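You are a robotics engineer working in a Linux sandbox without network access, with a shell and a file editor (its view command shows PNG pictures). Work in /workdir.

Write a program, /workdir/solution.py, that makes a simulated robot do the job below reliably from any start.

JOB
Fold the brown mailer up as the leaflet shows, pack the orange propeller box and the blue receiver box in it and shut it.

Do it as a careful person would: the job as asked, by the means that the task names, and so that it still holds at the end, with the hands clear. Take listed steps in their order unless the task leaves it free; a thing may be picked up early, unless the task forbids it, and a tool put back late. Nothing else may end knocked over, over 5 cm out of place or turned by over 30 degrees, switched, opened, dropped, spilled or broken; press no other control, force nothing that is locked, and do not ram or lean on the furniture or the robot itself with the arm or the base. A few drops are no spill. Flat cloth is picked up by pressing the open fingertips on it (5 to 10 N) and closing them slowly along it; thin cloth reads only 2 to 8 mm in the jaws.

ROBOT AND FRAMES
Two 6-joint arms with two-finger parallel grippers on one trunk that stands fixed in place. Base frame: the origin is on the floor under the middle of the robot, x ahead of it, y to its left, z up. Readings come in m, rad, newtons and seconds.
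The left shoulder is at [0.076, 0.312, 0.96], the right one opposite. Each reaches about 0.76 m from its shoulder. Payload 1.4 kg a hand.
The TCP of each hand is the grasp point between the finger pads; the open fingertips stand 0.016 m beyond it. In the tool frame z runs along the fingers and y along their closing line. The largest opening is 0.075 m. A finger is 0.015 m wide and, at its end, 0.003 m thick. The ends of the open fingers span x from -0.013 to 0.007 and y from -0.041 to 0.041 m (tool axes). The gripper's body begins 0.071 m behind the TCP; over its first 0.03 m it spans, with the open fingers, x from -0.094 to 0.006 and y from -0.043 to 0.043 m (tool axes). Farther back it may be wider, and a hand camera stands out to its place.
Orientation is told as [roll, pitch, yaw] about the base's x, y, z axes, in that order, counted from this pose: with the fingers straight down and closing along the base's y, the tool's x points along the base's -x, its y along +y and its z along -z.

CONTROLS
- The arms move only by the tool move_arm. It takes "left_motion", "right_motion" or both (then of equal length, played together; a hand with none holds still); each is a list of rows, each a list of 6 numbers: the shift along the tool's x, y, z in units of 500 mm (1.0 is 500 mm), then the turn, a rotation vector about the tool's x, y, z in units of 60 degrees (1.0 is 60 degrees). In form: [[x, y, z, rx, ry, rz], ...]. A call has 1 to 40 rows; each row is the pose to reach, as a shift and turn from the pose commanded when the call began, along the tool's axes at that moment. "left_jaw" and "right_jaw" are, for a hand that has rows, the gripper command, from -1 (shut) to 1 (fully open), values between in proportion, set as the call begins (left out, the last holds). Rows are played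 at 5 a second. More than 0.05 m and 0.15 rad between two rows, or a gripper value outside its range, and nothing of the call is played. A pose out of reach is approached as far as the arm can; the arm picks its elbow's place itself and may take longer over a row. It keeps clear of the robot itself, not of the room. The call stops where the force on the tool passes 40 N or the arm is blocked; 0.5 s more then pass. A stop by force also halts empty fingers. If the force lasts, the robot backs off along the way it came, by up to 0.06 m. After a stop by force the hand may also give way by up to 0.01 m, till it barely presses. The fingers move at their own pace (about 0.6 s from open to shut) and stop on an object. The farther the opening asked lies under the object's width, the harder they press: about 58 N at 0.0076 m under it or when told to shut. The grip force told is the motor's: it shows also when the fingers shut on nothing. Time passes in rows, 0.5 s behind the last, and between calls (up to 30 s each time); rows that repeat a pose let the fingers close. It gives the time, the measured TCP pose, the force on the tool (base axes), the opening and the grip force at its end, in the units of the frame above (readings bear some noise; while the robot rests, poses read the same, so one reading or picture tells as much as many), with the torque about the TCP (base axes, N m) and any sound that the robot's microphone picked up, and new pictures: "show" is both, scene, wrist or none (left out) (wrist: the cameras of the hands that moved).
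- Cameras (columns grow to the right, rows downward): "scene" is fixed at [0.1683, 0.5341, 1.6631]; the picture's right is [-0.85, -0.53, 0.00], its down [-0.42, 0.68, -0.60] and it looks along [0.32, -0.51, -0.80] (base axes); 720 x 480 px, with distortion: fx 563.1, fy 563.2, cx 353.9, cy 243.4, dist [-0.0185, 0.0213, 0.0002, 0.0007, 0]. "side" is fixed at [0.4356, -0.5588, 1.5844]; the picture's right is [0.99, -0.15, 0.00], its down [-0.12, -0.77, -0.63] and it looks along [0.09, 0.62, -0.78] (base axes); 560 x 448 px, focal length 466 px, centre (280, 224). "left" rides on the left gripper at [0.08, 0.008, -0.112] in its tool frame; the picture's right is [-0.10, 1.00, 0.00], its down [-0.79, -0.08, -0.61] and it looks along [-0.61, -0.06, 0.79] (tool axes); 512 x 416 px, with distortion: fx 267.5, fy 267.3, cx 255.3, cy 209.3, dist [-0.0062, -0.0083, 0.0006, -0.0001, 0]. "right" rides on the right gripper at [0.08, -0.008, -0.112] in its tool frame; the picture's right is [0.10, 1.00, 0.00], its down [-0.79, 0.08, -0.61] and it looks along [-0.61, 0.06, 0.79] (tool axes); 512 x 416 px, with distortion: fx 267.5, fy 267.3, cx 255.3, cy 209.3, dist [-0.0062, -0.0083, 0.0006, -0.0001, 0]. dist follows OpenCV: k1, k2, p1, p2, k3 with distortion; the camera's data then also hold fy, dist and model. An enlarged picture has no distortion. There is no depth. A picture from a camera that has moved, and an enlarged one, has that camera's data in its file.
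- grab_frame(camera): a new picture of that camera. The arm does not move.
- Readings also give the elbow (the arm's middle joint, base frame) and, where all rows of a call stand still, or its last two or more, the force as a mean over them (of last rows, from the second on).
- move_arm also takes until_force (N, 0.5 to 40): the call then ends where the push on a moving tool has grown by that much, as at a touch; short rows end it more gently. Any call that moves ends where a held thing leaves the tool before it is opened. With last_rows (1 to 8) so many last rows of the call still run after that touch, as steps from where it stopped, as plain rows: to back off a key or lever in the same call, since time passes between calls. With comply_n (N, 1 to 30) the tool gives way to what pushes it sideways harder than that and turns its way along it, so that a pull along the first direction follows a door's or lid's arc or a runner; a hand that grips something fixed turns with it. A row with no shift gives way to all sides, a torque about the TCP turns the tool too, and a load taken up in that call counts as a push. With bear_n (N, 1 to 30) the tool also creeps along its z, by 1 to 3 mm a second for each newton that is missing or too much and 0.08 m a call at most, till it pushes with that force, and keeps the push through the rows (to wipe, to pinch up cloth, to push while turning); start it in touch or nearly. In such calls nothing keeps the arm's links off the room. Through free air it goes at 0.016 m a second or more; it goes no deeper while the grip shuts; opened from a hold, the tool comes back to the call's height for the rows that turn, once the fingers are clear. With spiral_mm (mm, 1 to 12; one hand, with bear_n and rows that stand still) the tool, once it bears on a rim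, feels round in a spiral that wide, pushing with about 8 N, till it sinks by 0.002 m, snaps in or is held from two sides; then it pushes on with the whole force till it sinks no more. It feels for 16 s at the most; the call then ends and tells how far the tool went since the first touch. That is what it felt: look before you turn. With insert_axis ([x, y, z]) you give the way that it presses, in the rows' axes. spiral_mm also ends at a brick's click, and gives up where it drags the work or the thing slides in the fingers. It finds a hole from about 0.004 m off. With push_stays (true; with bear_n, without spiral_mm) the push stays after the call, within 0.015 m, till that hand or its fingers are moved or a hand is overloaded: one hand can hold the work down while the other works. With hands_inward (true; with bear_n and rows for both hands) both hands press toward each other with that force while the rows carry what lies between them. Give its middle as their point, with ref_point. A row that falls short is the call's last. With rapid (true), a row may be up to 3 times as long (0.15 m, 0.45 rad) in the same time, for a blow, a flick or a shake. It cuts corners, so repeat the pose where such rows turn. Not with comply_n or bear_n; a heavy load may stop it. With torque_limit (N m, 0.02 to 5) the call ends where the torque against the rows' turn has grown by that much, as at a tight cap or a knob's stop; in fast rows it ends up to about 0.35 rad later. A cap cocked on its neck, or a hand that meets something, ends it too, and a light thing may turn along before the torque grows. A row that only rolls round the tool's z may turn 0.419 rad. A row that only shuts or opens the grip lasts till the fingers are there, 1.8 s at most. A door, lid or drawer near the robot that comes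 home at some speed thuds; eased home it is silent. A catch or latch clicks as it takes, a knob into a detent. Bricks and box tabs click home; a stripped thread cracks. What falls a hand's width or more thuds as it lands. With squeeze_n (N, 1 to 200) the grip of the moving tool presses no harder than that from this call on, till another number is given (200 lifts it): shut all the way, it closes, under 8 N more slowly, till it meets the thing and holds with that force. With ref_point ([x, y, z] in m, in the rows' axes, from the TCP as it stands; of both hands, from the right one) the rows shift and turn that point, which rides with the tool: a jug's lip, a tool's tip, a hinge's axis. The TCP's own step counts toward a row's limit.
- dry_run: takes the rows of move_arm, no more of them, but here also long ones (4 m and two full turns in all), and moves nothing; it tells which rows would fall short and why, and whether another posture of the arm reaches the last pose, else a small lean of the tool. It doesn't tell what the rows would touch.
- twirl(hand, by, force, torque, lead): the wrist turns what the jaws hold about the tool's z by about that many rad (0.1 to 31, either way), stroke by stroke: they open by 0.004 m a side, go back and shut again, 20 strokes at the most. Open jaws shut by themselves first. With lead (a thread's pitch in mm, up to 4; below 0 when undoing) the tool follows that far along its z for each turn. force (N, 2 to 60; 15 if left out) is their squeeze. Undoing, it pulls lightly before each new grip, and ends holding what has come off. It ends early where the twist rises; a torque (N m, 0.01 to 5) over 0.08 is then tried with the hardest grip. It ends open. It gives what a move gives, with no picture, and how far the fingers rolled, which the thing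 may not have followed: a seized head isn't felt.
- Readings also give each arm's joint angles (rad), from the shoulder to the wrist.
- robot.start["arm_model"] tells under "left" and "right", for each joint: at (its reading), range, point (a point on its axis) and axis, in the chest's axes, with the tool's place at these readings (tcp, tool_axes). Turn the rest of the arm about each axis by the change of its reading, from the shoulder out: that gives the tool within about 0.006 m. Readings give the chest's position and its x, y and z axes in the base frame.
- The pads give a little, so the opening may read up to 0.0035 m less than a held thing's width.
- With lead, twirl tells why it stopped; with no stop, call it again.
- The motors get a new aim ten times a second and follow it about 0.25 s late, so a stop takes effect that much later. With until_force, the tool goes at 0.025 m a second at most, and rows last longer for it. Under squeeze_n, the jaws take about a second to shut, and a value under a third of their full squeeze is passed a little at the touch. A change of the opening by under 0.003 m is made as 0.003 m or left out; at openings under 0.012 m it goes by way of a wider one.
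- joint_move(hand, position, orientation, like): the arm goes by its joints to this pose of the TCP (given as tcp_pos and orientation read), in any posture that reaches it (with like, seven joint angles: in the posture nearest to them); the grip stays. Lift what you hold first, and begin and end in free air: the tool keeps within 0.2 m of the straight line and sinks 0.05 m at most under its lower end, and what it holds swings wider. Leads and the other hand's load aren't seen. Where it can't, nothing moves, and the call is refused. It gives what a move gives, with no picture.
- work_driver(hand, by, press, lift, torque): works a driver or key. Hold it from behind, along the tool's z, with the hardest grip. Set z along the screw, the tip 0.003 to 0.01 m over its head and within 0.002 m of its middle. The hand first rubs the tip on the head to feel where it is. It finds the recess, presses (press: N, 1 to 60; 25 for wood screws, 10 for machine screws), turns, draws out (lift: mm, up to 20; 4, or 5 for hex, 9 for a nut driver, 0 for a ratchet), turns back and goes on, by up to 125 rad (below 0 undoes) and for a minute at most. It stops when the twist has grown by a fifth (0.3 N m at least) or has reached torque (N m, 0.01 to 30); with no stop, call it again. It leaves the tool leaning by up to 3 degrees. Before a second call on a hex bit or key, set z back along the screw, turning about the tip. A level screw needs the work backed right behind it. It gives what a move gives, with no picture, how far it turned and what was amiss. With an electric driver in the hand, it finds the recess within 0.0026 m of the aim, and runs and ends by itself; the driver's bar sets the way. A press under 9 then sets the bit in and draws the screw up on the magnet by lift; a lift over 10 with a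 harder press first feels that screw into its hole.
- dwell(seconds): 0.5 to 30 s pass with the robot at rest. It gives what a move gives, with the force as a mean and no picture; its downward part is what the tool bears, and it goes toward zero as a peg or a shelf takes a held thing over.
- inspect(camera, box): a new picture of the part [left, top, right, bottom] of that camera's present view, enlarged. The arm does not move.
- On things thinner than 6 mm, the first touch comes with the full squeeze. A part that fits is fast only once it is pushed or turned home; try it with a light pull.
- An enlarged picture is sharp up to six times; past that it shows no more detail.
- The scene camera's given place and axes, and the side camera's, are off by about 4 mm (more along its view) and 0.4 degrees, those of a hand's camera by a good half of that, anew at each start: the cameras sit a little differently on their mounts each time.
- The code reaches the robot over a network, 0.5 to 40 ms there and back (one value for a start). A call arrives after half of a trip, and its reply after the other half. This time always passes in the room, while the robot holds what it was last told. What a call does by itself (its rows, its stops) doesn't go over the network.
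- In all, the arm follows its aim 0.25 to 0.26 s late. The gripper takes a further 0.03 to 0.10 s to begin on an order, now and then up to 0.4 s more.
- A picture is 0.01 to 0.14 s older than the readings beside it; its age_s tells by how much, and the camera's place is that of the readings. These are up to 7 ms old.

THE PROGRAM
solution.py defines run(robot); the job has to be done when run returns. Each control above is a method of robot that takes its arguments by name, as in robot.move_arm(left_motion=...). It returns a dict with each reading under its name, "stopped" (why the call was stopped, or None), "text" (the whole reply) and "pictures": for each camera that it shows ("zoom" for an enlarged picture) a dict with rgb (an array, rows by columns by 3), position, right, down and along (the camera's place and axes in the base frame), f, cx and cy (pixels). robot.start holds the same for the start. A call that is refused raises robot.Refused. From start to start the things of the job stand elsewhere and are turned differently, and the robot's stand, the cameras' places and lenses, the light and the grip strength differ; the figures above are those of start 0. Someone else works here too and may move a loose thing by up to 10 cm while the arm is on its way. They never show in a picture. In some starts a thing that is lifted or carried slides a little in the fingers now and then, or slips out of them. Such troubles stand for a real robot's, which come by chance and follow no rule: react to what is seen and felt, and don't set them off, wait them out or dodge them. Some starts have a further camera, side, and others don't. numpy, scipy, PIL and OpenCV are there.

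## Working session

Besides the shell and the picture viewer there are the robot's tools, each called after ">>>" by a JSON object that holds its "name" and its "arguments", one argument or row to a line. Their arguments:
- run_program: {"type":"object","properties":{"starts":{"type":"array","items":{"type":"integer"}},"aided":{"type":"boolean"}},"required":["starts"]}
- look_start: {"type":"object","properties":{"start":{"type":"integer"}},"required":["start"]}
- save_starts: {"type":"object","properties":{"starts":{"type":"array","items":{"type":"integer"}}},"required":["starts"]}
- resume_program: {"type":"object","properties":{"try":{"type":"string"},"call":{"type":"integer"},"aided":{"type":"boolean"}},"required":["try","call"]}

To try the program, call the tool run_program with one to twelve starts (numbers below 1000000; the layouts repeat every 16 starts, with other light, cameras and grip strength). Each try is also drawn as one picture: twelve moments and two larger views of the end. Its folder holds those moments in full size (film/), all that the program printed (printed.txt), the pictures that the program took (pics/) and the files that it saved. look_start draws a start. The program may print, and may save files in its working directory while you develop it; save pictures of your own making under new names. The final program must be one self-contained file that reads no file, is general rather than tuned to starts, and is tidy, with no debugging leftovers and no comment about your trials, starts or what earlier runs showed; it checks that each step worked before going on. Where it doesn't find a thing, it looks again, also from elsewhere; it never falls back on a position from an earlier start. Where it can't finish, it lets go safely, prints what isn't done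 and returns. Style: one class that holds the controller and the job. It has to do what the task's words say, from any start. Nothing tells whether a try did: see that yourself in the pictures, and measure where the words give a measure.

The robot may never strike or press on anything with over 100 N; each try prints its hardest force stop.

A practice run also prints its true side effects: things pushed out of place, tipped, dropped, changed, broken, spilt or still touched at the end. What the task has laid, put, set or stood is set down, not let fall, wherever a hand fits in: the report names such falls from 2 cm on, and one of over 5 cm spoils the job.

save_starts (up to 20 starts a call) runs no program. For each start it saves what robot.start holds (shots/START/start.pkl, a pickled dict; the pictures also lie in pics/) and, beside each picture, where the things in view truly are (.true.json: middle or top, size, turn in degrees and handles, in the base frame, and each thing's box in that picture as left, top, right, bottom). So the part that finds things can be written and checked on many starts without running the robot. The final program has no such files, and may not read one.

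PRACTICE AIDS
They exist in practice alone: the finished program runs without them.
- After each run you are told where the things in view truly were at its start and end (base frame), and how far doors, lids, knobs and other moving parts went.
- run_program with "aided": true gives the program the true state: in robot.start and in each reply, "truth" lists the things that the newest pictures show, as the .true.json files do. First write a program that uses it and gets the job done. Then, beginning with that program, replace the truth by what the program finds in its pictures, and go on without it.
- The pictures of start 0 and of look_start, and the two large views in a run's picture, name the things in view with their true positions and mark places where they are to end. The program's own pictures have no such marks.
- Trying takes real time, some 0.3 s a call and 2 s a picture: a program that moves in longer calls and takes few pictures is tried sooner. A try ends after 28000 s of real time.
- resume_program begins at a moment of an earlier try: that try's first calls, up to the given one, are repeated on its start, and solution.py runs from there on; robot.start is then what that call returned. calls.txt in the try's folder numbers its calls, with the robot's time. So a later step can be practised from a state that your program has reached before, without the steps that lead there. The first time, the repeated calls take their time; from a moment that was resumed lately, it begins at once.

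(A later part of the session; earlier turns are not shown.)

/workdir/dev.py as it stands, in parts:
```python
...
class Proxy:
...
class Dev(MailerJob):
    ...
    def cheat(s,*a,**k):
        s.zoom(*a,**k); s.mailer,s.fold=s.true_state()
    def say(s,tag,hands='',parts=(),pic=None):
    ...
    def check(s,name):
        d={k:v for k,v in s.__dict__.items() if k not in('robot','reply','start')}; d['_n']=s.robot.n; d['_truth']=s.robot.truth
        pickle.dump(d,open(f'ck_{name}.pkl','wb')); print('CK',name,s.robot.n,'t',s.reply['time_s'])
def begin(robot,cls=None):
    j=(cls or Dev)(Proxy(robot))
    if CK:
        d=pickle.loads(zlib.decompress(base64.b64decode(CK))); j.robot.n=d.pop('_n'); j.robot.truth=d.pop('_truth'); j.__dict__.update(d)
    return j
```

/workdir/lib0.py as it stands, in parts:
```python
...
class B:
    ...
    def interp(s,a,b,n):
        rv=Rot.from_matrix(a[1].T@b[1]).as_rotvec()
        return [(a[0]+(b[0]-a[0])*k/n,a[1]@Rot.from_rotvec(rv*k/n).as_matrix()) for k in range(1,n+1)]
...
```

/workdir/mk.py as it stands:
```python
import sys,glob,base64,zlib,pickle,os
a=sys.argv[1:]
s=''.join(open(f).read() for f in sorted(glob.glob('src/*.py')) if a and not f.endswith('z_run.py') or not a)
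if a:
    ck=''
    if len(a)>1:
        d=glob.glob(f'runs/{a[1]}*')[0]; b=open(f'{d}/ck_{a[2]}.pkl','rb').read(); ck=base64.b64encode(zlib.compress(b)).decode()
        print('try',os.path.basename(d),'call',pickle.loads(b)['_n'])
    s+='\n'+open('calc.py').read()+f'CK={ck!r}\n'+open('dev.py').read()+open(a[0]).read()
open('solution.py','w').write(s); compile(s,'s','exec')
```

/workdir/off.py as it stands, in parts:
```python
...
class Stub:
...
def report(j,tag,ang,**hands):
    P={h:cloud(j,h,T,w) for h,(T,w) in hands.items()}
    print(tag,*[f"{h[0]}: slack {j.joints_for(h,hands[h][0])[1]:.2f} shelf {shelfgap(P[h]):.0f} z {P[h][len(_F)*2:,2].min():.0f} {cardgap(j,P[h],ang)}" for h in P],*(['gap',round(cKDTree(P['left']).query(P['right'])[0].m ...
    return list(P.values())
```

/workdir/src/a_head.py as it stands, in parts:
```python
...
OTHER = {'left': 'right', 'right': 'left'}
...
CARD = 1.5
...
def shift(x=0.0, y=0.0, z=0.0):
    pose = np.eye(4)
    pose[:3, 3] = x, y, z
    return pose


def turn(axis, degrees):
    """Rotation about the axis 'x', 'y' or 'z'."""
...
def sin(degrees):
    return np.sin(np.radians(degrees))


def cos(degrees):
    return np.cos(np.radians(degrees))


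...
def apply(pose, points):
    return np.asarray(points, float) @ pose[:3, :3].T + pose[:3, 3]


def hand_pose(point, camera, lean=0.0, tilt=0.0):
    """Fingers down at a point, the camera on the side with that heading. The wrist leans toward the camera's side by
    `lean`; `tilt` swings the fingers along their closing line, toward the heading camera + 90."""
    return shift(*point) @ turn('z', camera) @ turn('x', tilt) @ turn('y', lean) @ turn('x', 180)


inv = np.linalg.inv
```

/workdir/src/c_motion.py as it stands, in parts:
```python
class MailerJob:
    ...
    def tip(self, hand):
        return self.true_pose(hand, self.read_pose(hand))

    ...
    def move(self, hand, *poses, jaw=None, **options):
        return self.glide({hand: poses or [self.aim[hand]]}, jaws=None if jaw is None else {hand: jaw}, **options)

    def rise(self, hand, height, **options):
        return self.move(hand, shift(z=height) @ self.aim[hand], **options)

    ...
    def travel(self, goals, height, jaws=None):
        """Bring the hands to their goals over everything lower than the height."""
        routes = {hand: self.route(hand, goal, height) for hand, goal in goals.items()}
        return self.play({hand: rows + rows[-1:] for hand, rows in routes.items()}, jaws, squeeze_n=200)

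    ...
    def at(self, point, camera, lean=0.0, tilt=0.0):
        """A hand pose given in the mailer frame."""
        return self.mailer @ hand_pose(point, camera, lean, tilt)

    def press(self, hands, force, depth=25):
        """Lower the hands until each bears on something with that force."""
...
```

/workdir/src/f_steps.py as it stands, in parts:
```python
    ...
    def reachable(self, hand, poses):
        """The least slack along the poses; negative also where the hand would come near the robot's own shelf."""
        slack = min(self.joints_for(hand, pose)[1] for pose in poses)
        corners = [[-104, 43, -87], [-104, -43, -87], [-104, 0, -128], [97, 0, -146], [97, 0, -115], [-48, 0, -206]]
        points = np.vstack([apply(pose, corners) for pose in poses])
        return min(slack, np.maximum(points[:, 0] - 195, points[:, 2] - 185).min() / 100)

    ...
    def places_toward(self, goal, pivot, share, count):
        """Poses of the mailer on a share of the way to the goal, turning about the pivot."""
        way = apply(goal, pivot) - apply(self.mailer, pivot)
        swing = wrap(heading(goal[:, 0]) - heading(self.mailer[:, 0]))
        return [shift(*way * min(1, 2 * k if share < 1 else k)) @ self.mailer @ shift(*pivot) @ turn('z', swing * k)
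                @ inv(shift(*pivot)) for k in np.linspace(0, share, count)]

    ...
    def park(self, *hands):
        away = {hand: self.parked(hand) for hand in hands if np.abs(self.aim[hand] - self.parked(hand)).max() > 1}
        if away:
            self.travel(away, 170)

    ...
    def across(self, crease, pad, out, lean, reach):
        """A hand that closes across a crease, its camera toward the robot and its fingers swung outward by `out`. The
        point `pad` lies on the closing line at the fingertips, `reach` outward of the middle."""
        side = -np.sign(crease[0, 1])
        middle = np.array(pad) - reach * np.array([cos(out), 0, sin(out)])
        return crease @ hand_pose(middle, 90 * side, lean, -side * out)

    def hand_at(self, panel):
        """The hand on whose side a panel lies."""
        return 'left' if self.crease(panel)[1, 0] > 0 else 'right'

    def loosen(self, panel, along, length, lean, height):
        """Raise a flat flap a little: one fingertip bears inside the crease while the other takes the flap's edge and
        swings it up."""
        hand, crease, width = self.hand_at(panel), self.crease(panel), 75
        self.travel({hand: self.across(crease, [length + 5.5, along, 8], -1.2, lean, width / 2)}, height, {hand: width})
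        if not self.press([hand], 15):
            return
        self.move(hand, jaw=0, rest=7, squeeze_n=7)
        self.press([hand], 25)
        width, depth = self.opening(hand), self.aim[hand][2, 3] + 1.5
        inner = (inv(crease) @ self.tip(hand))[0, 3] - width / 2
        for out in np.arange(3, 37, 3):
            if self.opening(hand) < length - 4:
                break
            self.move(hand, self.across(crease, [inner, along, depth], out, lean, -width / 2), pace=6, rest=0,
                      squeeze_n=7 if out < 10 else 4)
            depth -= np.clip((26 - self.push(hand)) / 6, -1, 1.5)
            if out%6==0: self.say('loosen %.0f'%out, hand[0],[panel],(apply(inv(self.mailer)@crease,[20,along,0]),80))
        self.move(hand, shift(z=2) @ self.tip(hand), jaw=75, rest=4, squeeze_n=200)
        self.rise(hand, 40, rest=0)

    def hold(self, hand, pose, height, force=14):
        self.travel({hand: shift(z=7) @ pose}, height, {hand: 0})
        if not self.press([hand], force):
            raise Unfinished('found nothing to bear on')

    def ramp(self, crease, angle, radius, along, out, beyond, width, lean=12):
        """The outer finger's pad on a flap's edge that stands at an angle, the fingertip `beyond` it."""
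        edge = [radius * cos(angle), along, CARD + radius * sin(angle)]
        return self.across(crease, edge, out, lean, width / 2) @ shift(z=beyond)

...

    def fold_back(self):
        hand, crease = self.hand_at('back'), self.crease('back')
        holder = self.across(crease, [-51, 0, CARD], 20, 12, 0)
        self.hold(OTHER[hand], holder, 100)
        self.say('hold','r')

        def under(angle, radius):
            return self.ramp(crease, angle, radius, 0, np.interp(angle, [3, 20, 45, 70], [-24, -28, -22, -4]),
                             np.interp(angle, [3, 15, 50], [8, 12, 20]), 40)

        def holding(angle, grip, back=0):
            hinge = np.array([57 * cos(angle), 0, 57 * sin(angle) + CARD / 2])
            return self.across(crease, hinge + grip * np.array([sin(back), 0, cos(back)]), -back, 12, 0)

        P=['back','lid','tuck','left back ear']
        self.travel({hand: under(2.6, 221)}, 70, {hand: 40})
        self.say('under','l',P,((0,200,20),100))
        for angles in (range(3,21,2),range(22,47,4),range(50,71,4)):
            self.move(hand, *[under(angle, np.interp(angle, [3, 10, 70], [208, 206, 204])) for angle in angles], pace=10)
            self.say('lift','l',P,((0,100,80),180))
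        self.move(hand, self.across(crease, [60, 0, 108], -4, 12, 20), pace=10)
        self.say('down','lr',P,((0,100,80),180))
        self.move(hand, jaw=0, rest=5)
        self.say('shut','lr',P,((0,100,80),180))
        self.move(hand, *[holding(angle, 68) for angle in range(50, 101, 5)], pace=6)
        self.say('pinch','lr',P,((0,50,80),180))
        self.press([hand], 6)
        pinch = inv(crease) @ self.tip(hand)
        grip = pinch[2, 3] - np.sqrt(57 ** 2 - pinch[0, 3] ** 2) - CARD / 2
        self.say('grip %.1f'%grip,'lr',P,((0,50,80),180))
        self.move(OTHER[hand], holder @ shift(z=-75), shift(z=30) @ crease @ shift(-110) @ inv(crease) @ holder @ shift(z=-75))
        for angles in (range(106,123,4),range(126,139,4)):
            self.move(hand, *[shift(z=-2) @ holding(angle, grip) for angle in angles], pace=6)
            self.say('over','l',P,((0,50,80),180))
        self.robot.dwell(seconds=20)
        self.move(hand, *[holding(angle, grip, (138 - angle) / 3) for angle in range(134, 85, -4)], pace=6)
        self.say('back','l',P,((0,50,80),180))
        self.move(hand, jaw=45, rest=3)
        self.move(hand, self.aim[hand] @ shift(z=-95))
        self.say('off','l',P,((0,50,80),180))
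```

>>> {"name": "run_program", "arguments": {
  "starts": [2]
}}

```text
start 2: the program ran to its end; ended at 49 s after 28 calls; force stops 0; side effects: none; picture: runs/035_start2/film.png
truly, at the start (base frame, m): brown mailer middle [0.392, -0.06, 0.741], turned -84.0 degrees; orange propeller box middle [0.579, 0.179, 0.748], turned 143.0 degrees; brown mailer inside top [0.396, -0.06, 0.742], turned -84.0 degrees; blue receiver box middle [0.53, -0.328, 0.748], turned -76.0 degrees; arm middle [0.406, 0.555, 0.763], turned -140.0 degrees; gold thumb nut middle [0.459, 0.546, 0.768], turned -90.0 degrees; top deck middle [0.459, 0.6, 0.766], turned -90.0 degrees; carbon bottom plate middle [0.459, 0.6, 0.754], turned -90.0 degrees; scrap tray middle [0.469, 0.345, 0.755], turned -90.0 degrees; arm middle [0.512, 0.555, 0.763], turned -40.0 degrees; arm middle [0.406, 0.645, 0.763], turned 140.0 degrees; gold thumb nut middle [0.459, 0.654, 0.768], turned -90.0 degrees; quadcopter motor middle [0.334, -0.57, 0.754], turned 30.0 degrees; quadcopter motor middle [0.334, -0.635, 0.754], turned -50.0 degrees; yellow flight battery middle [0.409, -0.565, 0.75], turned -78.0 degrees; arm middle [0.512, 0.645, 0.763], turned 40.0 degrees
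truly, at the end (base frame, m): brown mailer middle [0.392, -0.06, 0.741], turned -84.0 degrees; orange propeller box middle [0.579, 0.179, 0.748], turned 143.0 degrees; brown mailer inside top [0.396, -0.06, 0.742], turned -84.0 degrees; blue receiver box middle [0.53, -0.328, 0.748], turned -76.0 degrees; brown mailer back wall middle [0.471, -0.052, 0.741], turned to -0.0 degrees (shut 90.0, open 0.0); brown mailer left inner wall middle [0.373, 0.114, 0.741], turned to -0.0 degrees (shut 90.0, open 0.0); brown mailer front wall middle [0.313, -0.069, 0.741], turned to 0.0 degrees (shut 90.0, open 0.0); brown mailer left outer wall middle [0.38, 0.054, 0.741], turned to -0.0 degrees (shut 90.0, open 0.0); brown mailer left back ear middle [0.458, 0.053, 0.741], turned to 0.0 degrees (shut 90.0, open 0.0); brown mailer left wall top middle [0.376, 0.084, 0.741], turned to -0.0 degrees (shut 90.0, open 0.0); brown mailer left front ear middle [0.303, 0.037, 0.741], turned to -0.0 degrees (shut 90.0, open 0.0); brown mailer right outer wall middle [0.404, -0.174, 0.741], turned to -0.0 degrees (shut 90.0, open 0.0); brown mailer right back ear middle [0.48, -0.157, 0.741], turned to 0.0 degrees (shut 90.0, open 0.0); brown mailer right front ear middle [0.326, -0.173, 0.741], turned to -0.0 degrees (shut 90.0, open 0.0); brown mailer lid middle [0.549, -0.043, 0.741], turned to -0.0 degrees (shut 90.0, open 0.0); brown mailer right wall top middle [0.407, -0.205, 0.741], turned to -0.0 degrees (shut 90.0, open 0.0)
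truly, parts that move: brown mailer right inner wall turns from 90 (shut) to 0 (open) degrees: -0 at the start, -0 to -0 on the way, -0 at the end; brown mailer right front ear turns from 90 (shut) to 0 (open) degrees: -0 at the start, -0 to -0 on the way, -0 at the end; brown mailer right wall top turns from 90 (shut) to 0 (open) degrees: -0 at the start, -0 to -0 on the way, -0 at the end; brown mailer right outer wall turns from 90 (shut) to 0 (open) degrees: -0 at the start, -0 to -0 on the way, -0 at the end; brown mailer left inner wall turns from 90 (shut) to 0 (open) degrees: -0 at the start, -0 to -0 on the way, -0 at the end; brown mailer right back ear turns from 90 (shut) to 0 (open) degrees: 0 at the start, 0 to 0 on the way, 0 at the end; brown mailer left wall top turns from 90 (shut) to 0 (open) degrees: -0 at the start, -0 to -0 on the way, -0 at the end; brown mailer left outer wall turns from 90 (shut) to 0 (open) degrees: -0 at the start, -0 to -0 on the way, -0 at the end
left hand would fall short: row 13, 14, 15, 16, 17, 18, 19, 20, 21, 22, 23, 24, 25, 26, 27, 28, 29, 30, 31, 32, 33, 34, 35, 36, 37, 38, 39, 40 (row 13: the arm would meet the other arm; short by 0.007 m and 0.0 rad; no clear posture reaches the last pose from here)
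vert left hand would fall short: row 13, 14, 15, 16, 17, 18, 19, 20, 21, 22, 23, 24, 25, 26, 27, 28, 29, 30, 31, 32, 33, 34, 35, 36, 37
   d 135 gap 2.6 at left-local [-100.5  -57.8 -204.4]
hold20 left hand would fall short: row 32, 33, 34, 35, 36, 37, 38, 39, 40 (row 32: the arm would meet the other arm; short by 0.005 m and
   d 40 gap 5.0 at left-local [-74.  -33.4 -87. ]
hold35 every row is in reach
both26 every row is in reach
both45 every row is in reach
v30 left hand would fall short: row 32, 33, 34, 35, 36, 37, 38, 39, 40 (row 32: the arm would meet the other arm; short by 0.003 m and
   d 40 gap 1.7 at left-local [-13.6 -31.8 -60. ]
v50 every row is in reach
off left hand would fall short: row 32, 33, 34, 35, 36, 37, 38, 39, 40 (row 32: the arm would meet the other arm; short by 0.006 m and
   d 40 gap 2.3 at left-local [  6. -43. -94.]
both26o every row is in reach
```

```bash
cd /workdir && python - <<'EOF'
s=open('src/f_steps.py').read()
i=s.index("    def fold_back(self):")
s=s[:i]+'''    def fold_back(self):
        hand, crease = self.hand_at('back'), self.crease('back')
        holder = self.across(crease, [-46, 0, CARD], 26, 12, 0)
        self.hold(OTHER[hand], holder, 100)

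        def under(angle, radius):
            return self.ramp(crease, angle, radius, 0, np.interp(angle, [3, 20, 45, 70], [-24, -28, -22, -4]),
                             np.interp(angle, [3, 15, 50], [8, 12, 20]), 40)

        def holding(angle, grip, back=0):
            hinge = np.array([57 * cos(angle), 0, 57 * sin(angle) + CARD / 2])
            return self.across(crease, hinge + grip * np.array([sin(back), 0, cos(back)]), -back, 12, 0)

        P=['back','lid','tuck','left back ear']
        self.travel({hand: under(2.6, 221)}, 70, {hand: 40})
        self.move(hand, *[under(angle, np.interp(angle, [3, 10, 70], [208, 206, 204])) for angle in [*range(3, 21, 2), *range(22, 71, 4)]], pace=10)
        self.say('lift','l',P,((0,100,80),180))
        self.move(hand, self.across(crease, [70, 0, 96], -2, 12, 20), pace=10)
        self.say('down','lr',P,((0,100,80),180))
        self.move(hand, holding(0, 94), jaw=0, rest=5)
        self.say('shut','lr',P,((0,100,80),180))
        self.press([hand], 6)
        grip = self.tip(hand)[2, 3] - CARD / 2
        self.say('grip %.1f'%grip,'lr',P,((0,100,80),180))
        self.move(hand, *[holding(angle, grip) for angle in range(0, 89, 4)], pace=6)
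        self.say('pinch','lr',P,((0,50,80),180))
        self.press([hand], 8)
        pinch = inv(crease) @ self.tip(hand)
        grip = pinch[2, 3] - np.sqrt(57 ** 2 - pinch[0, 3] ** 2) - CARD / 2
        self.say('grip %.1f'%grip,'lr',P,((0,50,80),180))
        away = self.across(crease, [-85, 0, 80], 26, 12, 0)
        self.move(OTHER[hand], away, shift(*crease[:3, 0] * -100) @ away)
        for angles in (range(92,123,4),range(126,139,4)):
            self.move(hand, *[shift(z=-2) @ holding(angle, grip) for angle in angles], pace=6)
            self.say('over','l',P,((0,50,80),180))
        self.robot.dwell(seconds=20)
        self.move(hand, *[holding(angle, grip, (138 - angle) / 3) for angle in range(134, 85, -4)], pace=6)
        self.say('back','l',P,((0,50,80),180))
        self.move(hand, jaw=45, rest=3)
        self.move(hand, self.aim[hand] @ shift(z=-95))
        self.say('off','l',P,((0,50,80),180))

'''
s=s.replace("self.move(hand, jaw=0, rest=7, squeeze_n=7)","self.move(hand, jaw=0, rest=7, squeeze_n=10)").replace("squeeze_n=7 if out < 10 else 4)","squeeze_n=10)")
s=s.replace("            if out%6==0: self.say('loosen %.0f'%out, hand[0],[panel],(apply(inv(self.mailer)@crease,[20,along,0]),80))\n","")
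open('src/f_steps.py','w').write(s)
EOF
cat > x3.py <<'EOF'
def run(robot):
    j=begin(robot); j.fold_back(); j.check('back')
EOF
python mk.py x3.py 034 front
```

```text
try 034_start2 call 79
```

>>> {"name": "resume_program", "arguments": {
  "try": "034_start2",
  "call": 79,
  "aided": true
}}

```text
start 2: the program ran to its end; ended at 226 s after 58 calls; force stops 0; side effects: none; picture: runs/036_start2/film.png
truly, at the start (base frame, m): brown mailer middle [0.392, -0.06, 0.741], turned -84.0 degrees; orange propeller box middle [0.579, 0.179, 0.748], turned 143.0 degrees; brown mailer inside top [0.396, -0.06, 0.742], turned -84.0 degrees; blue receiver box middle [0.53, -0.328, 0.748], turned -76.0 degrees; arm middle [0.406, 0.555, 0.763], turned -140.0 degrees; gold thumb nut middle [0.459, 0.546, 0.768], turned -90.0 degrees; top deck middle [0.459, 0.6, 0.766], turned -90.0 degrees; carbon bottom plate middle [0.459, 0.6, 0.754], turned -90.0 degrees; scrap tray middle [0.469, 0.345, 0.755], turned -90.0 degrees; arm middle [0.512, 0.555, 0.763], turned -40.0 degrees; arm middle [0.406, 0.645, 0.763], turned 140.0 degrees; gold thumb nut middle [0.459, 0.654, 0.768], turned -90.0 degrees; quadcopter motor middle [0.334, -0.57, 0.754], turned 30.0 degrees; quadcopter motor middle [0.334, -0.635, 0.754], turned -50.0 degrees; yellow flight battery middle [0.409, -0.565, 0.75], turned -78.0 degrees; arm middle [0.512, 0.645, 0.763], turned 40.0 degrees
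truly, at the end (base frame, m): brown mailer middle [0.386, -0.14, 0.741], turned -6.0 degrees; orange propeller box middle [0.579, 0.179, 0.748], turned 143.0 degrees; brown mailer inside top [0.386, -0.136, 0.742], turned -6.0 degrees; blue receiver box middle [0.53, -0.328, 0.748], turned -76.0 degrees; brown mailer front wall middle [0.38, -0.192, 0.769], turned to 88.0 degrees (shut 90.0, open 0.0); brown mailer tuck flap middle [0.4, -0.004, 0.891], turned to 6.1 degrees (shut 90.0, open 0.0); brown mailer right front ear middle [0.484, -0.208, 0.768], turned to -11.0 degrees (shut 90.0, open 0.0); brown mailer left front ear middle [0.275, -0.185, 0.768], turned to -11.0 degrees (shut 90.0, open 0.0); brown mailer lid middle [0.398, -0.026, 0.819], turned to 38.4 degrees (shut 90.0, open 0.0); brown mailer right outer wall middle [0.5, -0.153, 0.741], turned to 0.4 degrees (shut 90.0, open 0.0); brown mailer left lid wing middle [0.3, -0.015, 0.82], turned to 0.2 degrees (shut 90.0, open 0.0); brown mailer left outer wall middle [0.272, -0.128, 0.741], turned to 0.0 degrees (shut 90.0, open 0.0); brown mailer back wall middle [0.394, -0.066, 0.756], turned to 32.6 degrees (shut 90.0, open 0.0); brown mailer right wall top middle [0.53, -0.156, 0.741], turned to -0.0 degrees (shut 90.0, open 0.0); brown mailer right lid wing middle [0.496, -0.036, 0.82], turned to 0.2 degrees (shut 90.0, open 0.0); brown mailer left wall top middle [0.241, -0.125, 0.741], turned to -0.0 degrees (shut 90.0, open 0.0)
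truly, parts that move: brown mailer right inner wall turns from 90 (shut) to 0 (open) degrees: -0 at the start, -0 to 0.1 on the way, 0 at the end; brown mailer right front ear turns from 90 (shut) to 0 (open) degrees: -0 at the start, -24.6 to 0.1 on the way, -11 at the end; brown mailer right wall top turns from 90 (shut) to 0 (open) degrees: -0 at the start, -0.1 to -0 on the way, -0 at the end; brown mailer right outer wall turns from 90 (shut) to 0 (open) degrees: -0 at the start, -0 to 0.6 on the way, 0.4 at the end; brown mailer left inner wall turns from 90 (shut) to 0 (open) degrees: -0 at the start, -0 to -0 on the way, -0 at the end; brown mailer right back ear turns from 90 (shut) to 0 (open) degrees: 0 at the start, 0 to 0.1 on the way, 0.1 at the end; brown mailer left wall top turns from 90 (shut) to 0 (open) degrees: -0 at the start, -0 to -0 on the way, -0 at the end; brown mailer left back ear turns from 90 (shut) to 0 (open) degrees: 0 at the start, 0 to 0.2 on the way, 0.2 at the end
87 lift l [  2.9 101.8 175.3] e [-1.3  2.4  0.3] F [-2.  1. -1.] w 40.3 [28.3, 50.1, 15.0, 0.2] [-0.  1.] 0 0
89 down l [ -0.3 104.9  99.2] e [-0.3  3.9  2.5] F [0. 1. 2.] w 40.3 r [-1.8  6.3  4.7] e [-1.8  1.3  5.2] F [-2. -5. 11.] w 0.0 [13.0, 68.1, 9.1, 0.2] [-0.  1.] 0 0
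91 shut l [  0.1 109.2  97.1] e [0.1 1.2 2.3] F [-1.  1.  1.] w 1.1 r [-1.5  6.7  4.6] e [-1.5  1.7  5.2] F [-1. -4. 11.] w 0.0 [15.9, 74.0, 3.0, 0.2] [-0.  2.] 0 0
105 grip 80.3 l [ -0.6 110.7  81.1] e [-0.6  2.7  3.5] F [1. 1. 6.] w 1.1 r [-1.1  6.9  4.6] e [-1.1  1.9  5.2] F [-1. -4. 12.] w 0.0 [-0.0, 90.5, 2.9, 0.2] [1. 2.] 0 0
107 pinch l [  0.4  65.1 137.1] e [ 0.4 12.1 -0.9] F [ 0.  3. -3.] w 1.1 r [-0.8  8.1  4.6] e [-0.8  3.1  5.1] F [-1. -3.  9.] w 0.0 [75.0, 17.8, 2.4, 0.2] [1. 3.] 0 0
126 grip 71.3 l [ -1.1  82.9 119.2] e [-1.1 29.9  3.6] F [4. 6. 6.] w 1.1 r [-1.   8.4  4.5] e [-1.   3.4  5. ] F [-2. -2. 11.] w 0.0 [43.3, 55.0, 1.6, 0.2] [1. 4.] 0 0
129 over l [  0.7  23.7 120. ] e [0.7 1.2 0.6] F [-3.  4. -1.] w 1.1 [39.1, 49.6, 2.7, 0.2] [  1. -72.] 0 1
131 over l [  0.9  10.6 109.5] e [0.9 2.  1.4] F [-2.  3. -0.] w 1.1 [31.9, 59.9, 2.7, 0.2] [  1. -90.] 0 2
134 back l [ -0.6  77.5 124.6] e [-0.6  1.3 -1. ] F [ 2. -2.  0.] w 1.1 [33.1, 33.8, 2.7, 0.2] [ -2. -44.] 0 6
137 off l [-21.6 103.4 214.3] e [-1.8 -0.5 -0.1] F [ 0. -1. -1.] w 44.8 [32.6, 38.4, 6.1, 0.2] [ -2. -43.] 0 0
CK back 137 t 225.6
```

```bash
cd /workdir && python - <<'EOF'
s=open('src/f_steps.py').read()
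i=s.index("        self.move(hand, *[holding(angle, grip) for angle in range(0, 89, 4)], pace=6)")
s=s[:i]+'''
        def leading(angle, sink):
            lead = np.interp(angle, [0, 60, 100, 138], [0, 11, 14, 2])
            return shift(*-lead * crease[:3, 0]) @ holding(angle, grip - sink)

        self.move(hand, *[leading(angle, np.interp(angle, [85, 100], [0, 3])) for angle in range(0, 101, 4)], pace=6)
        self.say('pinch','lr',P,((0,50,80),180))
        away = self.across(crease, [-84, 0, 80], 31, 12, 0)
        self.move(OTHER[hand], away, shift(*crease[:3, 0] * -100) @ away)
        self.say('left','lr',P,((0,50,80),180))
        for angles in (range(102,123,4),range(126,139,4)):
            self.move(hand, *[leading(angle, 3) for angle in angles], pace=6)
            self.say('over','l',P,((0,50,80),180))
        self.robot.dwell(seconds=20)
        self.say('dwell','l',P,((0,50,80),180))
        self.move(hand, *[holding(angle, grip, (138 - angle) / 3) for angle in range(134, 85, -4)], pace=6)
        self.say('back','l',P,((0,50,80),180))
        self.move(hand, jaw=45, rest=3)
        self.move(hand, self.aim[hand] @ shift(z=-95))
        self.say('off','l',P,((0,50,80),180))

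'''
s=s.replace("holder = self.across(crease, [-46, 0, CARD], 26, 12, 0)","holder = self.across(crease, [-37, 0, CARD], 31, 12, 0)").replace("holding(0, 94)","holding(0, 88)")
open('src/f_steps.py','w').write(s)
EOF
python mk.py x3.py 034 front
```

```text
try 034_start2 call 79
```

>>> {"name": "resume_program", "arguments": {
  "try": "034_start2",
  "call": 79,
  "aided": true
}}

```text
start 2: the program ran to its end; ended at 214 s after 43 calls; force stops 0; side effects: none; picture: runs/037_start2/film.png
truly, at the start (base frame, m): brown mailer middle [0.392, -0.06, 0.741], turned -84.0 degrees; orange propeller box middle [0.579, 0.179, 0.748], turned 143.0 degrees; brown mailer inside top [0.396, -0.06, 0.742], turned -84.0 degrees; blue receiver box middle [0.53, -0.328, 0.748], turned -76.0 degrees; arm middle [0.406, 0.555, 0.763], turned -140.0 degrees; gold thumb nut middle [0.459, 0.546, 0.768], turned -90.0 degrees; top deck middle [0.459, 0.6, 0.766], turned -90.0 degrees; carbon bottom plate middle [0.459, 0.6, 0.754], turned -90.0 degrees; scrap tray middle [0.469, 0.345, 0.755], turned -90.0 degrees; arm middle [0.512, 0.555, 0.763], turned -40.0 degrees; arm middle [0.406, 0.645, 0.763], turned 140.0 degrees; gold thumb nut middle [0.459, 0.654, 0.768], turned -90.0 degrees; quadcopter motor middle [0.334, -0.57, 0.754], turned 30.0 degrees; quadcopter motor middle [0.334, -0.635, 0.754], turned -50.0 degrees; yellow flight battery middle [0.409, -0.565, 0.75], turned -78.0 degrees; arm middle [0.512, 0.645, 0.763], turned 40.0 degrees
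truly, at the end (base frame, m): brown mailer middle [0.392, -0.101, 0.741], turned -6.0 degrees; orange propeller box middle [0.579, 0.179, 0.748], turned 143.0 degrees; brown mailer inside top [0.393, -0.097, 0.742], turned -6.0 degrees; blue receiver box middle [0.53, -0.328, 0.748], turned -76.0 degrees; brown mailer tuck flap middle [0.404, 0.009, 0.913], turned to 8.2 degrees (shut 90.0, open 0.0); brown mailer front wall middle [0.387, -0.152, 0.769], turned to 87.9 degrees (shut 90.0, open 0.0); brown mailer lid middle [0.401, -0.018, 0.842], turned to -11.1 degrees (shut 90.0, open 0.0); brown mailer right front ear middle [0.491, -0.168, 0.768], turned to -11.0 degrees (shut 90.0, open 0.0); brown mailer left front ear middle [0.282, -0.145, 0.768], turned to -11.0 degrees (shut 90.0, open 0.0); brown mailer left lid wing middle [0.303, -0.007, 0.843], turned to 0.2 degrees (shut 90.0, open 0.0); brown mailer right lid wing middle [0.5, -0.028, 0.843], turned to 0.2 degrees (shut 90.0, open 0.0); brown mailer right outer wall middle [0.506, -0.113, 0.741], turned to 0.2 degrees (shut 90.0, open 0.0); brown mailer left outer wall middle [0.279, -0.088, 0.741], turned to 0.1 degrees (shut 90.0, open 0.0); brown mailer back wall middle [0.399, -0.044, 0.769], turned to 77.6 degrees (shut 90.0, open 0.0); brown mailer right wall top middle [0.537, -0.116, 0.741], turned to -0.0 degrees (shut 90.0, open 0.0); brown mailer left wall top middle [0.248, -0.085, 0.741], turned to -0.0 degrees (shut 90.0, open 0.0)
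truly, parts that move: brown mailer front wall turns from 90 (shut) to 0 (open) degrees: 88.3 at the start, 87.9 to 88.3 on the way, 87.9 at the end; brown mailer left front ear turns from 90 (shut) to 0 (open) degrees: -11.1 at the start, -11.1 to -11 on the way, -11 at the end; brown mailer right front ear turns from 90 (shut) to 0 (open) degrees: -11.1 at the start, -11.1 to -11 on the way, -11 at the end; brown mailer left outer wall turns from 90 (shut) to 0 (open) degrees: 0 at the start, 0 to 0.2 on the way, 0.1 at the end; brown mailer left wall top turns from 90 (shut) to 0 (open) degrees: -0 at the start, -0 to -0 on the way, -0 at the end; brown mailer back wall turns from 90 (shut) to 0 (open) degrees: 0 at the start, 0 to 137.4 on the way, 77.6 at the end; brown mailer right outer wall turns from 90 (shut) to 0 (open) degrees: 0 at the start, 0 to 0.2 on the way, 0.2 at the end; brown mailer left back ear turns from 90 (shut) to 0 (open) degrees: 0.2 at the start, -0.5 to 0.2 on the way, -0.5 at the end
89 lift l [  3.5 101.8 175.3] e [-0.6  2.3  0.2] F [-2.  2.  0.] w 40.3 [40.2, 37.0, 16.6, 0.2] [1. 5.] 1 0
91 down l [ -1.3 106.   98.6] e [-1.3  4.9  1.9] F [1. 2. 2.] w 40.3 r [ 0.1 18.4  4. ] e [0.1 4.4 7.5] F [-1. -5. 13.] w 0.0 [23.8, 57.0, 8.7, 0.2] [1. 6.] 1 0
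93 shut l [ -0.4 112.2  91. ] e [-0.4  4.2  2.3] F [-2.  2.  2.] w 1.1 r [ 0.3 18.7  4.1] e [0.3 4.7 7.6] F [-1. -4. 11.] w 0.0 [14.7, 76.2, 1.7, 0.2] [1. 6.] 1 0
107 grip 75.7 l [  0.1 114.1  76.4] e [0.1 6.1 2.8] F [ 2. -0.  5.] w 1.1 r [ 0.8 19.6  4.1] e [0.8 5.6 7.5] F [-1. -3.  9.] w 0.0 [-0.0, 91.4, 2.2, 0.2] [1. 7.] 0 0
109 pinch l [ -0.1  39.3 131.7] e [-0.1 12.2  2.1] F [0. 3. 2.] w 1.1 r [ 0.9 20.1  4.1] e [0.9 6.1 7.6] F [-2. -3. 10.] w 0.0 [105.2, -12.2, 2.6, 0.2] [1. 7.] 0 0
111 left l [ -1.   36.8 131.8] e [-1.   9.7  2.2] F [-1.  3.  2.] w 1.1 r [   1.3 -133.1   80.2] e [ 1.3 -0.1  0.2] F [-1. -1.  1.] w 0.0 [104.7, -12.3, 2.8, 0.2] [-0.  3.] 0 0
113 over l [ -0.8  18.9 125.7] e [-0.8  5.2  3.9] F [-2.  2.  3.] w 1.1 [119.4, -28.5, 2.9, 0.2] [ 0. -4.] 0 0
115 over l [ -0.3   7.1 115.1] e [-0.3  0.5  3.5] F [-2.  2.  3.] w 1.1 [136.7, -46.6, 2.9, 0.0] [ 0. -4.] 0 0
117 dwell l [ -0.3   7.1 115.1] e [-0.3  0.5  3.5] F [-2.  2.  3.] w 1.1 [137.4, -47.4, 3.0, -0.2] [ 0. -4.] 0 0
119 back l [  0.5  77.5 129.9] e [ 0.5 -0.   0. ] F [ 0. -0.  1.] w 1.1 [85.3, -12.6, 3.1, -0.5] [-1. -4.] 0 0
122 off l [-19.6 106.3 217.4] e [ 0.1  1.1 -1.2] F [-1. -0. -1.] w 44.5 [77.6, -11.1, 8.2, -0.5] [-1. -4.] 0 0
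CK back 122 t 213.9
```

```bash
cd /workdir && python - <<'EOF'
s=open('src/f_steps.py').read()
i=s.index("        P=['back','lid','tuck','left back ear']")
s=s[:i]+'''        def leading(angle):
            lead, sink = np.interp(angle, [0, 60, 100, 138], [0, 11, 14, 3]), np.interp(angle, [85, 100], [0, 3])
            return shift(*-lead * crease[:3, 0]) @ holding(angle, grip - sink)

        self.travel({hand: under(2.6, 221)}, 70, {hand: 40})
        angles = [*range(3, 21, 2), *range(22, 71, 4)]
        self.move(hand, *[under(angle, np.interp(angle, [3, 10, 70], [208, 206, 204])) for angle in angles],
                  self.across(crease, [70, 0, 96], -2, 12, 20), pace=10)
        self.move(hand, holding(0, 88), jaw=0, rest=5)
        self.press([hand], 6)
        grip = self.tip(hand)[2, 3] - CARD / 2
        self.move(hand, *map(leading, range(0, 101, 4)), pace=6)
        away = self.across(crease, [-84, 0, 80], 31, 12, 0)
        self.move(OTHER[hand], away, shift(*crease[:3, 0] * -100) @ away)
        self.move(hand, *map(leading, range(103, 144, 4)), pace=6)
        self.robot.dwell(seconds=20)
        self.move(hand, *[holding(angle, grip, (140 - angle) / 3) for angle in range(138, 85, -4)], pace=6)
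        self.move(hand, jaw=45, rest=3)
        self.move(hand, self.aim[hand] @ shift(z=-95))

    def steer(self, goal):
        """Take the front wall between the fingers and draw the mailer to a pose."""
        places = self.places_toward(goal, [0, 0, 0], 1, 25)
        wall = 51 + 45 * cos(self.fold['front'])
        grips = [(hand, hand_pose([30 * side, -wall, 34], 90 - 90 * side, lean))
                 for hand in SIDE for side in (1, -1) for lean in (0, 15)]
        hand, grip = max(grips, key=lambda choice: self.reachable(choice[0], [place @ choice[1] for place in places[::4]]))
        self.park(OTHER[hand])
        self.travel({hand: shift(z=50) @ self.mailer @ grip}, 230, {hand: 44})
        self.move(hand, self.mailer @ grip, pace=10)
        self.move(hand, jaw=0, rest=5)
        self.move(hand, *[shift(z=2.5) @ place @ grip for place in places], goal @ grip, pace=8, rest=2)
        self.move(hand, jaw=30, rest=4)
        self.rise(hand, 60)
        self.mailer = goal

    def beside(self, hand, point, lean, out, reach=0.0):
        """A hand at its own end of the mailer, closing along X, with the camera toward the robot and the wrist tilted
        outward. The point's X counts outward; it lies on the closing line, `reach` inward of the fingertips' middle."""
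        x, y, z = point
        side = SIDE[hand]
        return self.at([-side * (x + reach * cos(out)), y, z - reach * sin(out)], -90, lean, side * out)

    def hold_floor(self, hand):
        self.hold(hand, self.beside(hand, [14, 0, CARD], 24, 22), 90)

    def fold_ear(self, hand, wall, last):
        """Sweep an ear inward about its crease with the shut fingertips."""
        side, height = 1 if wall == 'back' else -1, 27
        hinge = 51 + height * cos(self.fold[wall])

        def pose(angle, radius, behind):
            point = [83.4 + radius * cos(angle) + behind * sin(angle),
                     side * (hinge - radius * sin(angle) + behind * cos(angle)), height]
            if wall == 'back':
                return self.beside(hand, point, np.interp(angle, [0, 100], [14, 30]), np.interp(angle, [20, 90], [42, 26]))
            return self.beside(hand, point, np.interp(angle, [0, 100], [30, 14]), 26)

        first = self.fold[f'{hand} {wall} ear'] - 6
        self.move(hand, pose(first, 34, 16), *[pose(angle, 33, 7) for angle in np.linspace(first, last, 24)], pace=8)
        self.say('ear on',hand[0],[wall,f'{hand} {wall} ear'],((-SIDE[hand]*80,0,30),110))
        self.robot.dwell(seconds=5)
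        self.move(hand, *[pose(angle, 33, 7) for angle in np.linspace(last, 70, 10)], pace=10)
        self.rise(hand, 45)
        self.say('ear off',hand[0],[wall,f'{hand} {wall} ear'],((-SIDE[hand]*80,0,30),110))
'''
open('src/f_steps.py','w').write(s)
EOF
cat > t.py <<'EOF'
from off import *
j=Dev(Proxy(Stub(2))); j.mailer=shift(395,-90)@turn('z',-90)
ang={'front':88,'back':80,'lid':-12,'tuck':8}
ims=[]
for hand in ('left','right'):
  H=(j.beside(OTHER[hand],[14,0,1.5],24,22),0)
  for wall in ('front','back'):
    side=1 if wall=='back' else -1; height=27; hinge=51+height*cos(ang[wall])
    def pose(angle, radius, behind):
            point = [83.4 + radius * cos(angle) + behind * sin(angle), side * (hinge - radius * sin(angle) + behind * cos(angle)), height]
            if wall == 'back':
                return j.beside(hand, point, np.interp(angle, [0, 100], [14, 30]), np.interp(angle, [20, 90], [42, 26]))
            return j.beside(hand, point, np.interp(angle, [0, 100], [30, 14]), 26)
    for a,r,b in ((-6,34,16),(0,33,7),(45,33,7),(90,33,7),(130,33,7),(160,33,7)):
        A=dict(ang); A[f'{hand} {wall} ear']=min(max(a,0),145)
        if wall=='back': A[f'{hand} front ear']=75
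        P=report(j,f'{hand} {wall} {a}',A,**{hand:(pose(a,r,b),0),OTHER[hand]:H})
EOF
python t.py
```

```text
left front -6 l: slack 0.56 shelf -5 z 64 {'left front ear': 10} r: slack 0.76 shelf 75 z 54 {'floor': 0, 'front': 11, 'right front ear': 11} gap 131
left front 0 l: slack 0.60 shelf 7 z 64 {'left front ear': 0} r: slack 0.76 shelf 75 z 54 {'floor': 0, 'front': 11, 'right front ear': 11} gap 130
left front 45 l: slack 0.80 shelf 43 z 78 {'left front ear': 1} r: slack 0.76 shelf 75 z 54 {'floor': 0, 'front': 11, 'right front ear': 11} gap 118
left front 90 l: slack 1.03 shelf 71 z 82 {'left front ear': 4} r: slack 0.76 shelf 75 z 54 {'floor': 0, 'front': 11, 'right front ear': 11} gap 96
left front 130 l: slack 1.11 shelf 71 z 83 {'left front ear': 2} r: slack 0.76 shelf 75 z 54 {'floor': 0, 'front': 11, 'right front ear': 11} gap 75
left front 160 l: slack 1.11 shelf 59 z 83 {'front': 3, 'left front ear': 0} r: slack 0.76 shelf 75 z 54 {'floor': 0, 'front': 11, 'right front ear': 11} gap 65
left back -6 l: slack 0.98 shelf 169 z 60 {'left back ear': 6} r: slack 0.76 shelf 75 z 54 {'floor': 0, 'front': 11, 'right front ear': 11} gap 142
left back 0 l: slack 0.98 shelf 156 z 60 {'left back ear': 0} r: slack 0.76 shelf 75 z 54 {'floor': 0, 'front': 11, 'right front ear': 11} gap 137
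left back 45 l: slack 1.01 shelf 117 z 65 {'left back ear': 0} r: slack 0.76 shelf 75 z 54 {'floor': 0, 'front': 11, 'right front ear': 11} gap 125
left back 90 l: slack 0.98 shelf 91 z 67 {'left back ear': 3} r: slack 0.76 shelf 75 z 54 {'floor': 0, 'front': 11, 'right front ear': 11} gap 91
left back 130 l: slack 1.04 shelf 92 z 64 {'left front ear': 11, 'left back ear': 2} r: slack 0.76 shelf 75 z 54 {'floor': 0, 'front': 11, 'right front ear': 11} gap 68
left back 160 l: slack 1.13 shelf 104 z 64 {'back': 11, 'lid': 12, 'left back ear': 0, 'left wing': 2} r: slack 0.76 shelf 75 z 54 {'floor': 0, 'front': 11, 'right front ear': 11} gap 56
right front -6 r: slack 0.27 shelf -5 z 64 {'right front ear': 10} l: slack 1.20 shelf 75 z 54 {'floor': 0, 'front': 11, 'left front ear': 11} gap 131
right front 0 r: slack 0.32 shelf 7 z 64 {'right front ear': 0} l: slack 1.20 shelf 75 z 54 {'floor': 0, 'front': 11, 'left front ear': 11} gap 130
right front 45 r: slack 0.56 shelf 43 z 78 {'right front ear': 1} l: slack 1.20 shelf 75 z 54 {'floor': 0, 'front': 11, 'left front ear': 11} gap 118
right front 90 r: slack 0.77 shelf 71 z 82 {'right front ear': 4} l: slack 1.20 shelf 75 z 54 {'floor': 0, 'front': 11, 'left front ear': 11} gap 96
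right front 130 r: slack 0.79 shelf 71 z 83 {'right front ear': 2} l: slack 1.20 shelf 75 z 54 {'floor': 0, 'front': 11, 'left front ear': 11} gap 75
right front 160 r: slack 0.75 shelf 59 z 83 {'front': 3, 'right front ear': 0} l: slack 1.20 shelf 75 z 54 {'floor': 0, 'front': 11, 'left front ear': 11} gap 65
right back -6 r: slack 0.81 shelf 169 z 60 {'right back ear': 6} l: slack 1.20 shelf 75 z 54 {'floor': 0, 'front': 11, 'left front ear': 11} gap 142
right back 0 r: slack 0.81 shelf 156 z 60 {'right back ear': 0} l: slack 1.20 shelf 75 z 54 {'floor': 0, 'front': 11, 'left front ear': 11} gap 137
right back 45 r: slack 0.90 shelf 117 z 65 {'right back ear': 0} l: slack 1.20 shelf 75 z 54 {'floor': 0, 'front': 11, 'left front ear': 11} gap 125
right back 90 r: slack 0.69 shelf 91 z 67 {'right back ear': 3} l: slack 1.20 shelf 75 z 54 {'floor': 0, 'front': 11, 'left front ear': 11} gap 91
right back 130 r: slack 0.69 shelf 92 z 64 {'right front ear': 11, 'right back ear': 2} l: slack 1.20 shelf 75 z 54 {'floor': 0, 'front': 11, 'left front ear': 11} gap 68
right back 160 r: slack 0.75 shelf 104 z 64 {'back': 11, 'lid': 12, 'right back ear': 0, 'right wing': 2} l: slack 1.20 shelf 75 z 54 {'floor': 0, 'front': 11, 'left front ear': 11} gap 56
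```

```bash
cd /workdir && python - <<'EOF'
s=open('src/f_steps.py').read()
s=s.replace("np.interp(angle, [0, 100], [30, 14]), 26)","np.interp(angle, [0, 100], [20, 14]), 26)")
s=s.replace("""        self.move(hand, pose(first, 34, 16), *[pose(angle, 33, 7) for angle in np.linspace(first, last, 24)], pace=8)
""","""        start = pose(first, 34, 16)
        self.travel({hand: start @ shift(z=-45)}, 80, {hand: 0})
        self.move(hand, start, *[pose(angle, 33, 7) for angle in np.linspace(first, last, 24)], pace=8)
""")
s+='''
    def raise_side(self, hand):
        crease = self.crease(hand + ' outer')

        def under(angle, radius):
            return self.ramp(crease, angle, radius, 0, np.interp(angle, [5, 20, 100], [-24, -28, -24]),
                             np.interp(angle, [5, 20, 60], [8, 12, 18]), 36, 20)

        P=[hand+' '+n for n in ('outer','top','inner','front ear','back ear')]+['front','back']; Z=((-SIDE[hand]*110,0,50),130)
        self.travel({hand: under(4.4, 131)}, 70, {hand: 36})
        for angles in (range(5,21,3),range(24,61,4),range(64,101,4)):
            self.move(hand, *[under(angle, np.interp(angle, [5, 12, 60, 100], [116, 112, 110, 107])) for angle in angles], pace=8)
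            self.say('raise',hand[0],P,Z)
        self.move(hand, *[under(angle, 112) for angle in range(94, 39, -6)], pace=12, rest=0)
        self.move(hand, self.aim[hand] @ shift(z=-45))
        self.say('raised',hand[0],P,Z)

    def roll_side(self, hand):
        def on_inner(outer, rolled, radius, out, width, behind=2.0):
            slope = outer + rolled
            x = 86 + 57 * cos(outer) + 4.7 * cos(outer + rolled / 2) + radius * cos(slope) + behind * sin(slope)
            z = 0.75 + 57 * sin(outer) + 4.7 * sin(outer + rolled / 2) + radius * sin(slope) - behind * cos(slope)
            return self.beside(hand, [x, 0, z], 21, out, -width / 2)

        P=[hand+' '+n for n in ('outer','top','inner','front ear','back ear')]+['front','back']; Z=((-SIDE[hand]*80,0,50),110)
        outer, rolled = self.fold[hand + ' outer'], self.fold[hand + ' top'] + self.fold[hand + ' inner']
        start = on_inner(outer, rolled, 38, 30, 60, 24)
        self.travel({hand: start @ shift(z=-30)}, 130, {hand: 60})
        self.move(hand, start, on_inner(outer + 10, rolled + 5, 38, 30, 60, 8), on_inner(72, 35, 37, 28, 60, 4),
                  on_inner(86, 50, 36, 26, 60), pace=8)
        self.say('roll1',hand[0],P,Z)
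        self.move(hand, on_inner(94, 65, 35, 24, 60), on_inner(96, 80, 34, 22, 60), on_inner(96, 98, 33, 19, 60), pace=6)
        self.say('roll2',hand[0],P,Z)
        for rolled, out, width in ((108, 16, 50), (120, 13, 40), (135, 9, 30), (152, 5, 20)):
            self.move(hand, on_inner(93, rolled, 33, out, width), jaw=width, pace=6)
            self.say('roll w%d'%width,hand[0],P,Z)
        self.move(hand, self.beside(hand, [83, 0, 22], 21, 0), jaw=0, pace=6, rest=5)
        self.say('shut',hand[0],P,Z)
        self.move(hand, jaw=30, rest=3)
        self.rise(hand, 60)
        self.say('off',hand[0],P,Z)
'''
open('src/f_steps.py','w').write(s)
EOF
cat > x3.py <<'EOF'
def run(robot):
    j=begin(robot); j.cheat(); j.steer(shift(410,-90)@turn('z',-90)); j.say('steered','',['front','back','lid'],((0,0,50),230)); j.cheat(); j.check('B')
    for h in SIDE:
        j.park(OTHER[h])
        j.loosen(h+' inner',-15*SIDE[h]*-1,56.1,20,70); j.say('loose','',[h+' '+n for n in ('outer','top','inner')],((-SIDE[h]*150,0,0),100)); j.cheat()
    j.check('loose')
    for h in SIDE:
        j.rise(h,30); j.hold_floor(OTHER[h])
        j.fold_ear(h,'front',160); j.fold_ear(h,'back',160); j.rise(OTHER[h],80); j.cheat()
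    j.check('ears')
EOF
python mk.py x3.py 037 back
```

```text
try 037_start2 call 122
```

>>> {"name": "resume_program", "arguments": {
  "try": "037_start2",
  "call": 122,
  "aided": true
}}

```text
start 2: the program crashed; ended at 218 s after 2 calls; force stops 0; side effects: none; picture: runs/038_start2/film.png
truly, at the start (base frame, m): brown mailer middle [0.392, -0.06, 0.741], turned -84.0 degrees; orange propeller box middle [0.579, 0.179, 0.748], turned 143.0 degrees; brown mailer inside top [0.396, -0.06, 0.742], turned -84.0 degrees; blue receiver box middle [0.53, -0.328, 0.748], turned -76.0 degrees; arm middle [0.406, 0.555, 0.763], turned -140.0 degrees; gold thumb nut middle [0.459, 0.546, 0.768], turned -90.0 degrees; top deck middle [0.459, 0.6, 0.766], turned -90.0 degrees; carbon bottom plate middle [0.459, 0.6, 0.754], turned -90.0 degrees; scrap tray middle [0.469, 0.345, 0.755], turned -90.0 degrees; arm middle [0.512, 0.555, 0.763], turned -40.0 degrees; arm middle [0.406, 0.645, 0.763], turned 140.0 degrees; gold thumb nut middle [0.459, 0.654, 0.768], turned -90.0 degrees; quadcopter motor middle [0.334, -0.57, 0.754], turned 30.0 degrees; quadcopter motor middle [0.334, -0.635, 0.754], turned -50.0 degrees; yellow flight battery middle [0.409, -0.565, 0.75], turned -78.0 degrees; arm middle [0.512, 0.645, 0.763], turned 40.0 degrees
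truly, at the end (base frame, m): brown mailer middle [0.392, -0.101, 0.741], turned -6.0 degrees; orange propeller box middle [0.579, 0.179, 0.748], turned 143.0 degrees; brown mailer inside top [0.393, -0.097, 0.742], turned -6.0 degrees; blue receiver box middle [0.53, -0.328, 0.748], turned -76.0 degrees; brown mailer tuck flap middle [0.404, 0.009, 0.913], turned to 8.2 degrees (shut 90.0, open 0.0); brown mailer lid middle [0.401, -0.018, 0.842], turned to -11.1 degrees (shut 90.0, open 0.0); brown mailer left lid wing middle [0.303, -0.007, 0.843], turned to 0.2 degrees (shut 90.0, open 0.0); brown mailer right lid wing middle [0.5, -0.028, 0.843], turned to 0.2 degrees (shut 90.0, open 0.0); brown mailer back wall middle [0.399, -0.044, 0.769], turned to 77.6 degrees (shut 90.0, open 0.0); brown mailer left back ear middle [0.294, -0.033, 0.767], turned to -0.5 degrees (shut 90.0, open 0.0); brown mailer left front ear middle [0.282, -0.145, 0.768], turned to -11.0 degrees (shut 90.0, open 0.0); brown mailer front wall middle [0.387, -0.152, 0.769], turned to 87.9 degrees (shut 90.0, open 0.0); brown mailer right back ear middle [0.504, -0.055, 0.767], turned to -0.5 degrees (shut 90.0, open 0.0); brown mailer left outer wall middle [0.279, -0.088, 0.741], turned to 0.1 degrees (shut 90.0, open 0.0); brown mailer left wall top middle [0.248, -0.085, 0.741], turned to -0.0 degrees (shut 90.0, open 0.0); brown mailer right outer wall middle [0.506, -0.113, 0.741], turned to 0.2 degrees (shut 90.0, open 0.0)
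truly, parts that move: brown mailer front wall turns from 90 (shut) to 0 (open) degrees: 88.3 at the start, 87.9 to 88.3 on the way, 87.9 at the end; brown mailer left front ear turns from 90 (shut) to 0 (open) degrees: -11.1 at the start, -11.1 to -11 on the way, -11 at the end; brown mailer right front ear turns from 90 (shut) to 0 (open) degrees: -11.1 at the start, -11.1 to -11 on the way, -11 at the end; brown mailer left outer wall turns from 90 (shut) to 0 (open) degrees: 0 at the start, 0 to 0.2 on the way, 0.1 at the end; brown mailer left wall top turns from 90 (shut) to 0 (open) degrees: -0 at the start, -0 to -0 on the way, -0 at the end; brown mailer back wall turns from 90 (shut) to 0 (open) degrees: 0 at the start, 0 to 137.4 on the way, 77.6 at the end; brown mailer right outer wall turns from 90 (shut) to 0 (open) degrees: 0 at the start, 0 to 0.2 on the way, 0.2 at the end; brown mailer left back ear turns from 90 (shut) to 0 (open) degrees: 0.2 at the start, -0.5 to 0.2 on the way, -0.5 at the end
WARN 125 ['left'] {'gap': 32.21, 'shelf': 63.16, 'slack': -0.78}
Traceback (most recent call last):
  File "solution.py", line 658, in run
    j=begin(robot); j.cheat(); j.steer(shift(410,-90)@turn('z',-90)); j.say('steered','',['front','back','lid'],((0,0,50),230)); j.cheat(); j.check('B')
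                               ~~~~~~~^^^^^^^^^^^^^^^^^^^^^^^^^^^^^^
  File "solution.py", line 471, in steer
    self.travel({hand: shift(z=50) @ self.mailer @ grip}, 230, {hand: 44})
    ~~~~~~~~~~~^^^^^^^^^^^^^^^^^^^^^^^^^^^^^^^^^^^^^^^^^^^^^^^^^^^^^^^^^^^
  File "solution.py", line 266, in travel
    return self.play({hand: rows + rows[-1:] for hand, rows in routes.items()}, jaws, squeeze_n=200)
           ~~~~~~~~~^^^^^^^^^^^^^^^^^^^^^^^^^^^^^^^^^^^^^^^^^^^^^^^^^^^^^^^^^^^^^^^^^^^^^^^^^^^^^^^^
  File "solution.py", line 624, in play
    return MailerJob.play(s,paths,jaws,**o)
           ~~~~~~~~~~~~~~^^^^^^^^^^^^^^^^^^
  File "solution.py", line 206, in play
    raise Unfinished(f'the {hand} arm cannot reach')
<run_path>.Unfinished: the left arm cannot reach
```

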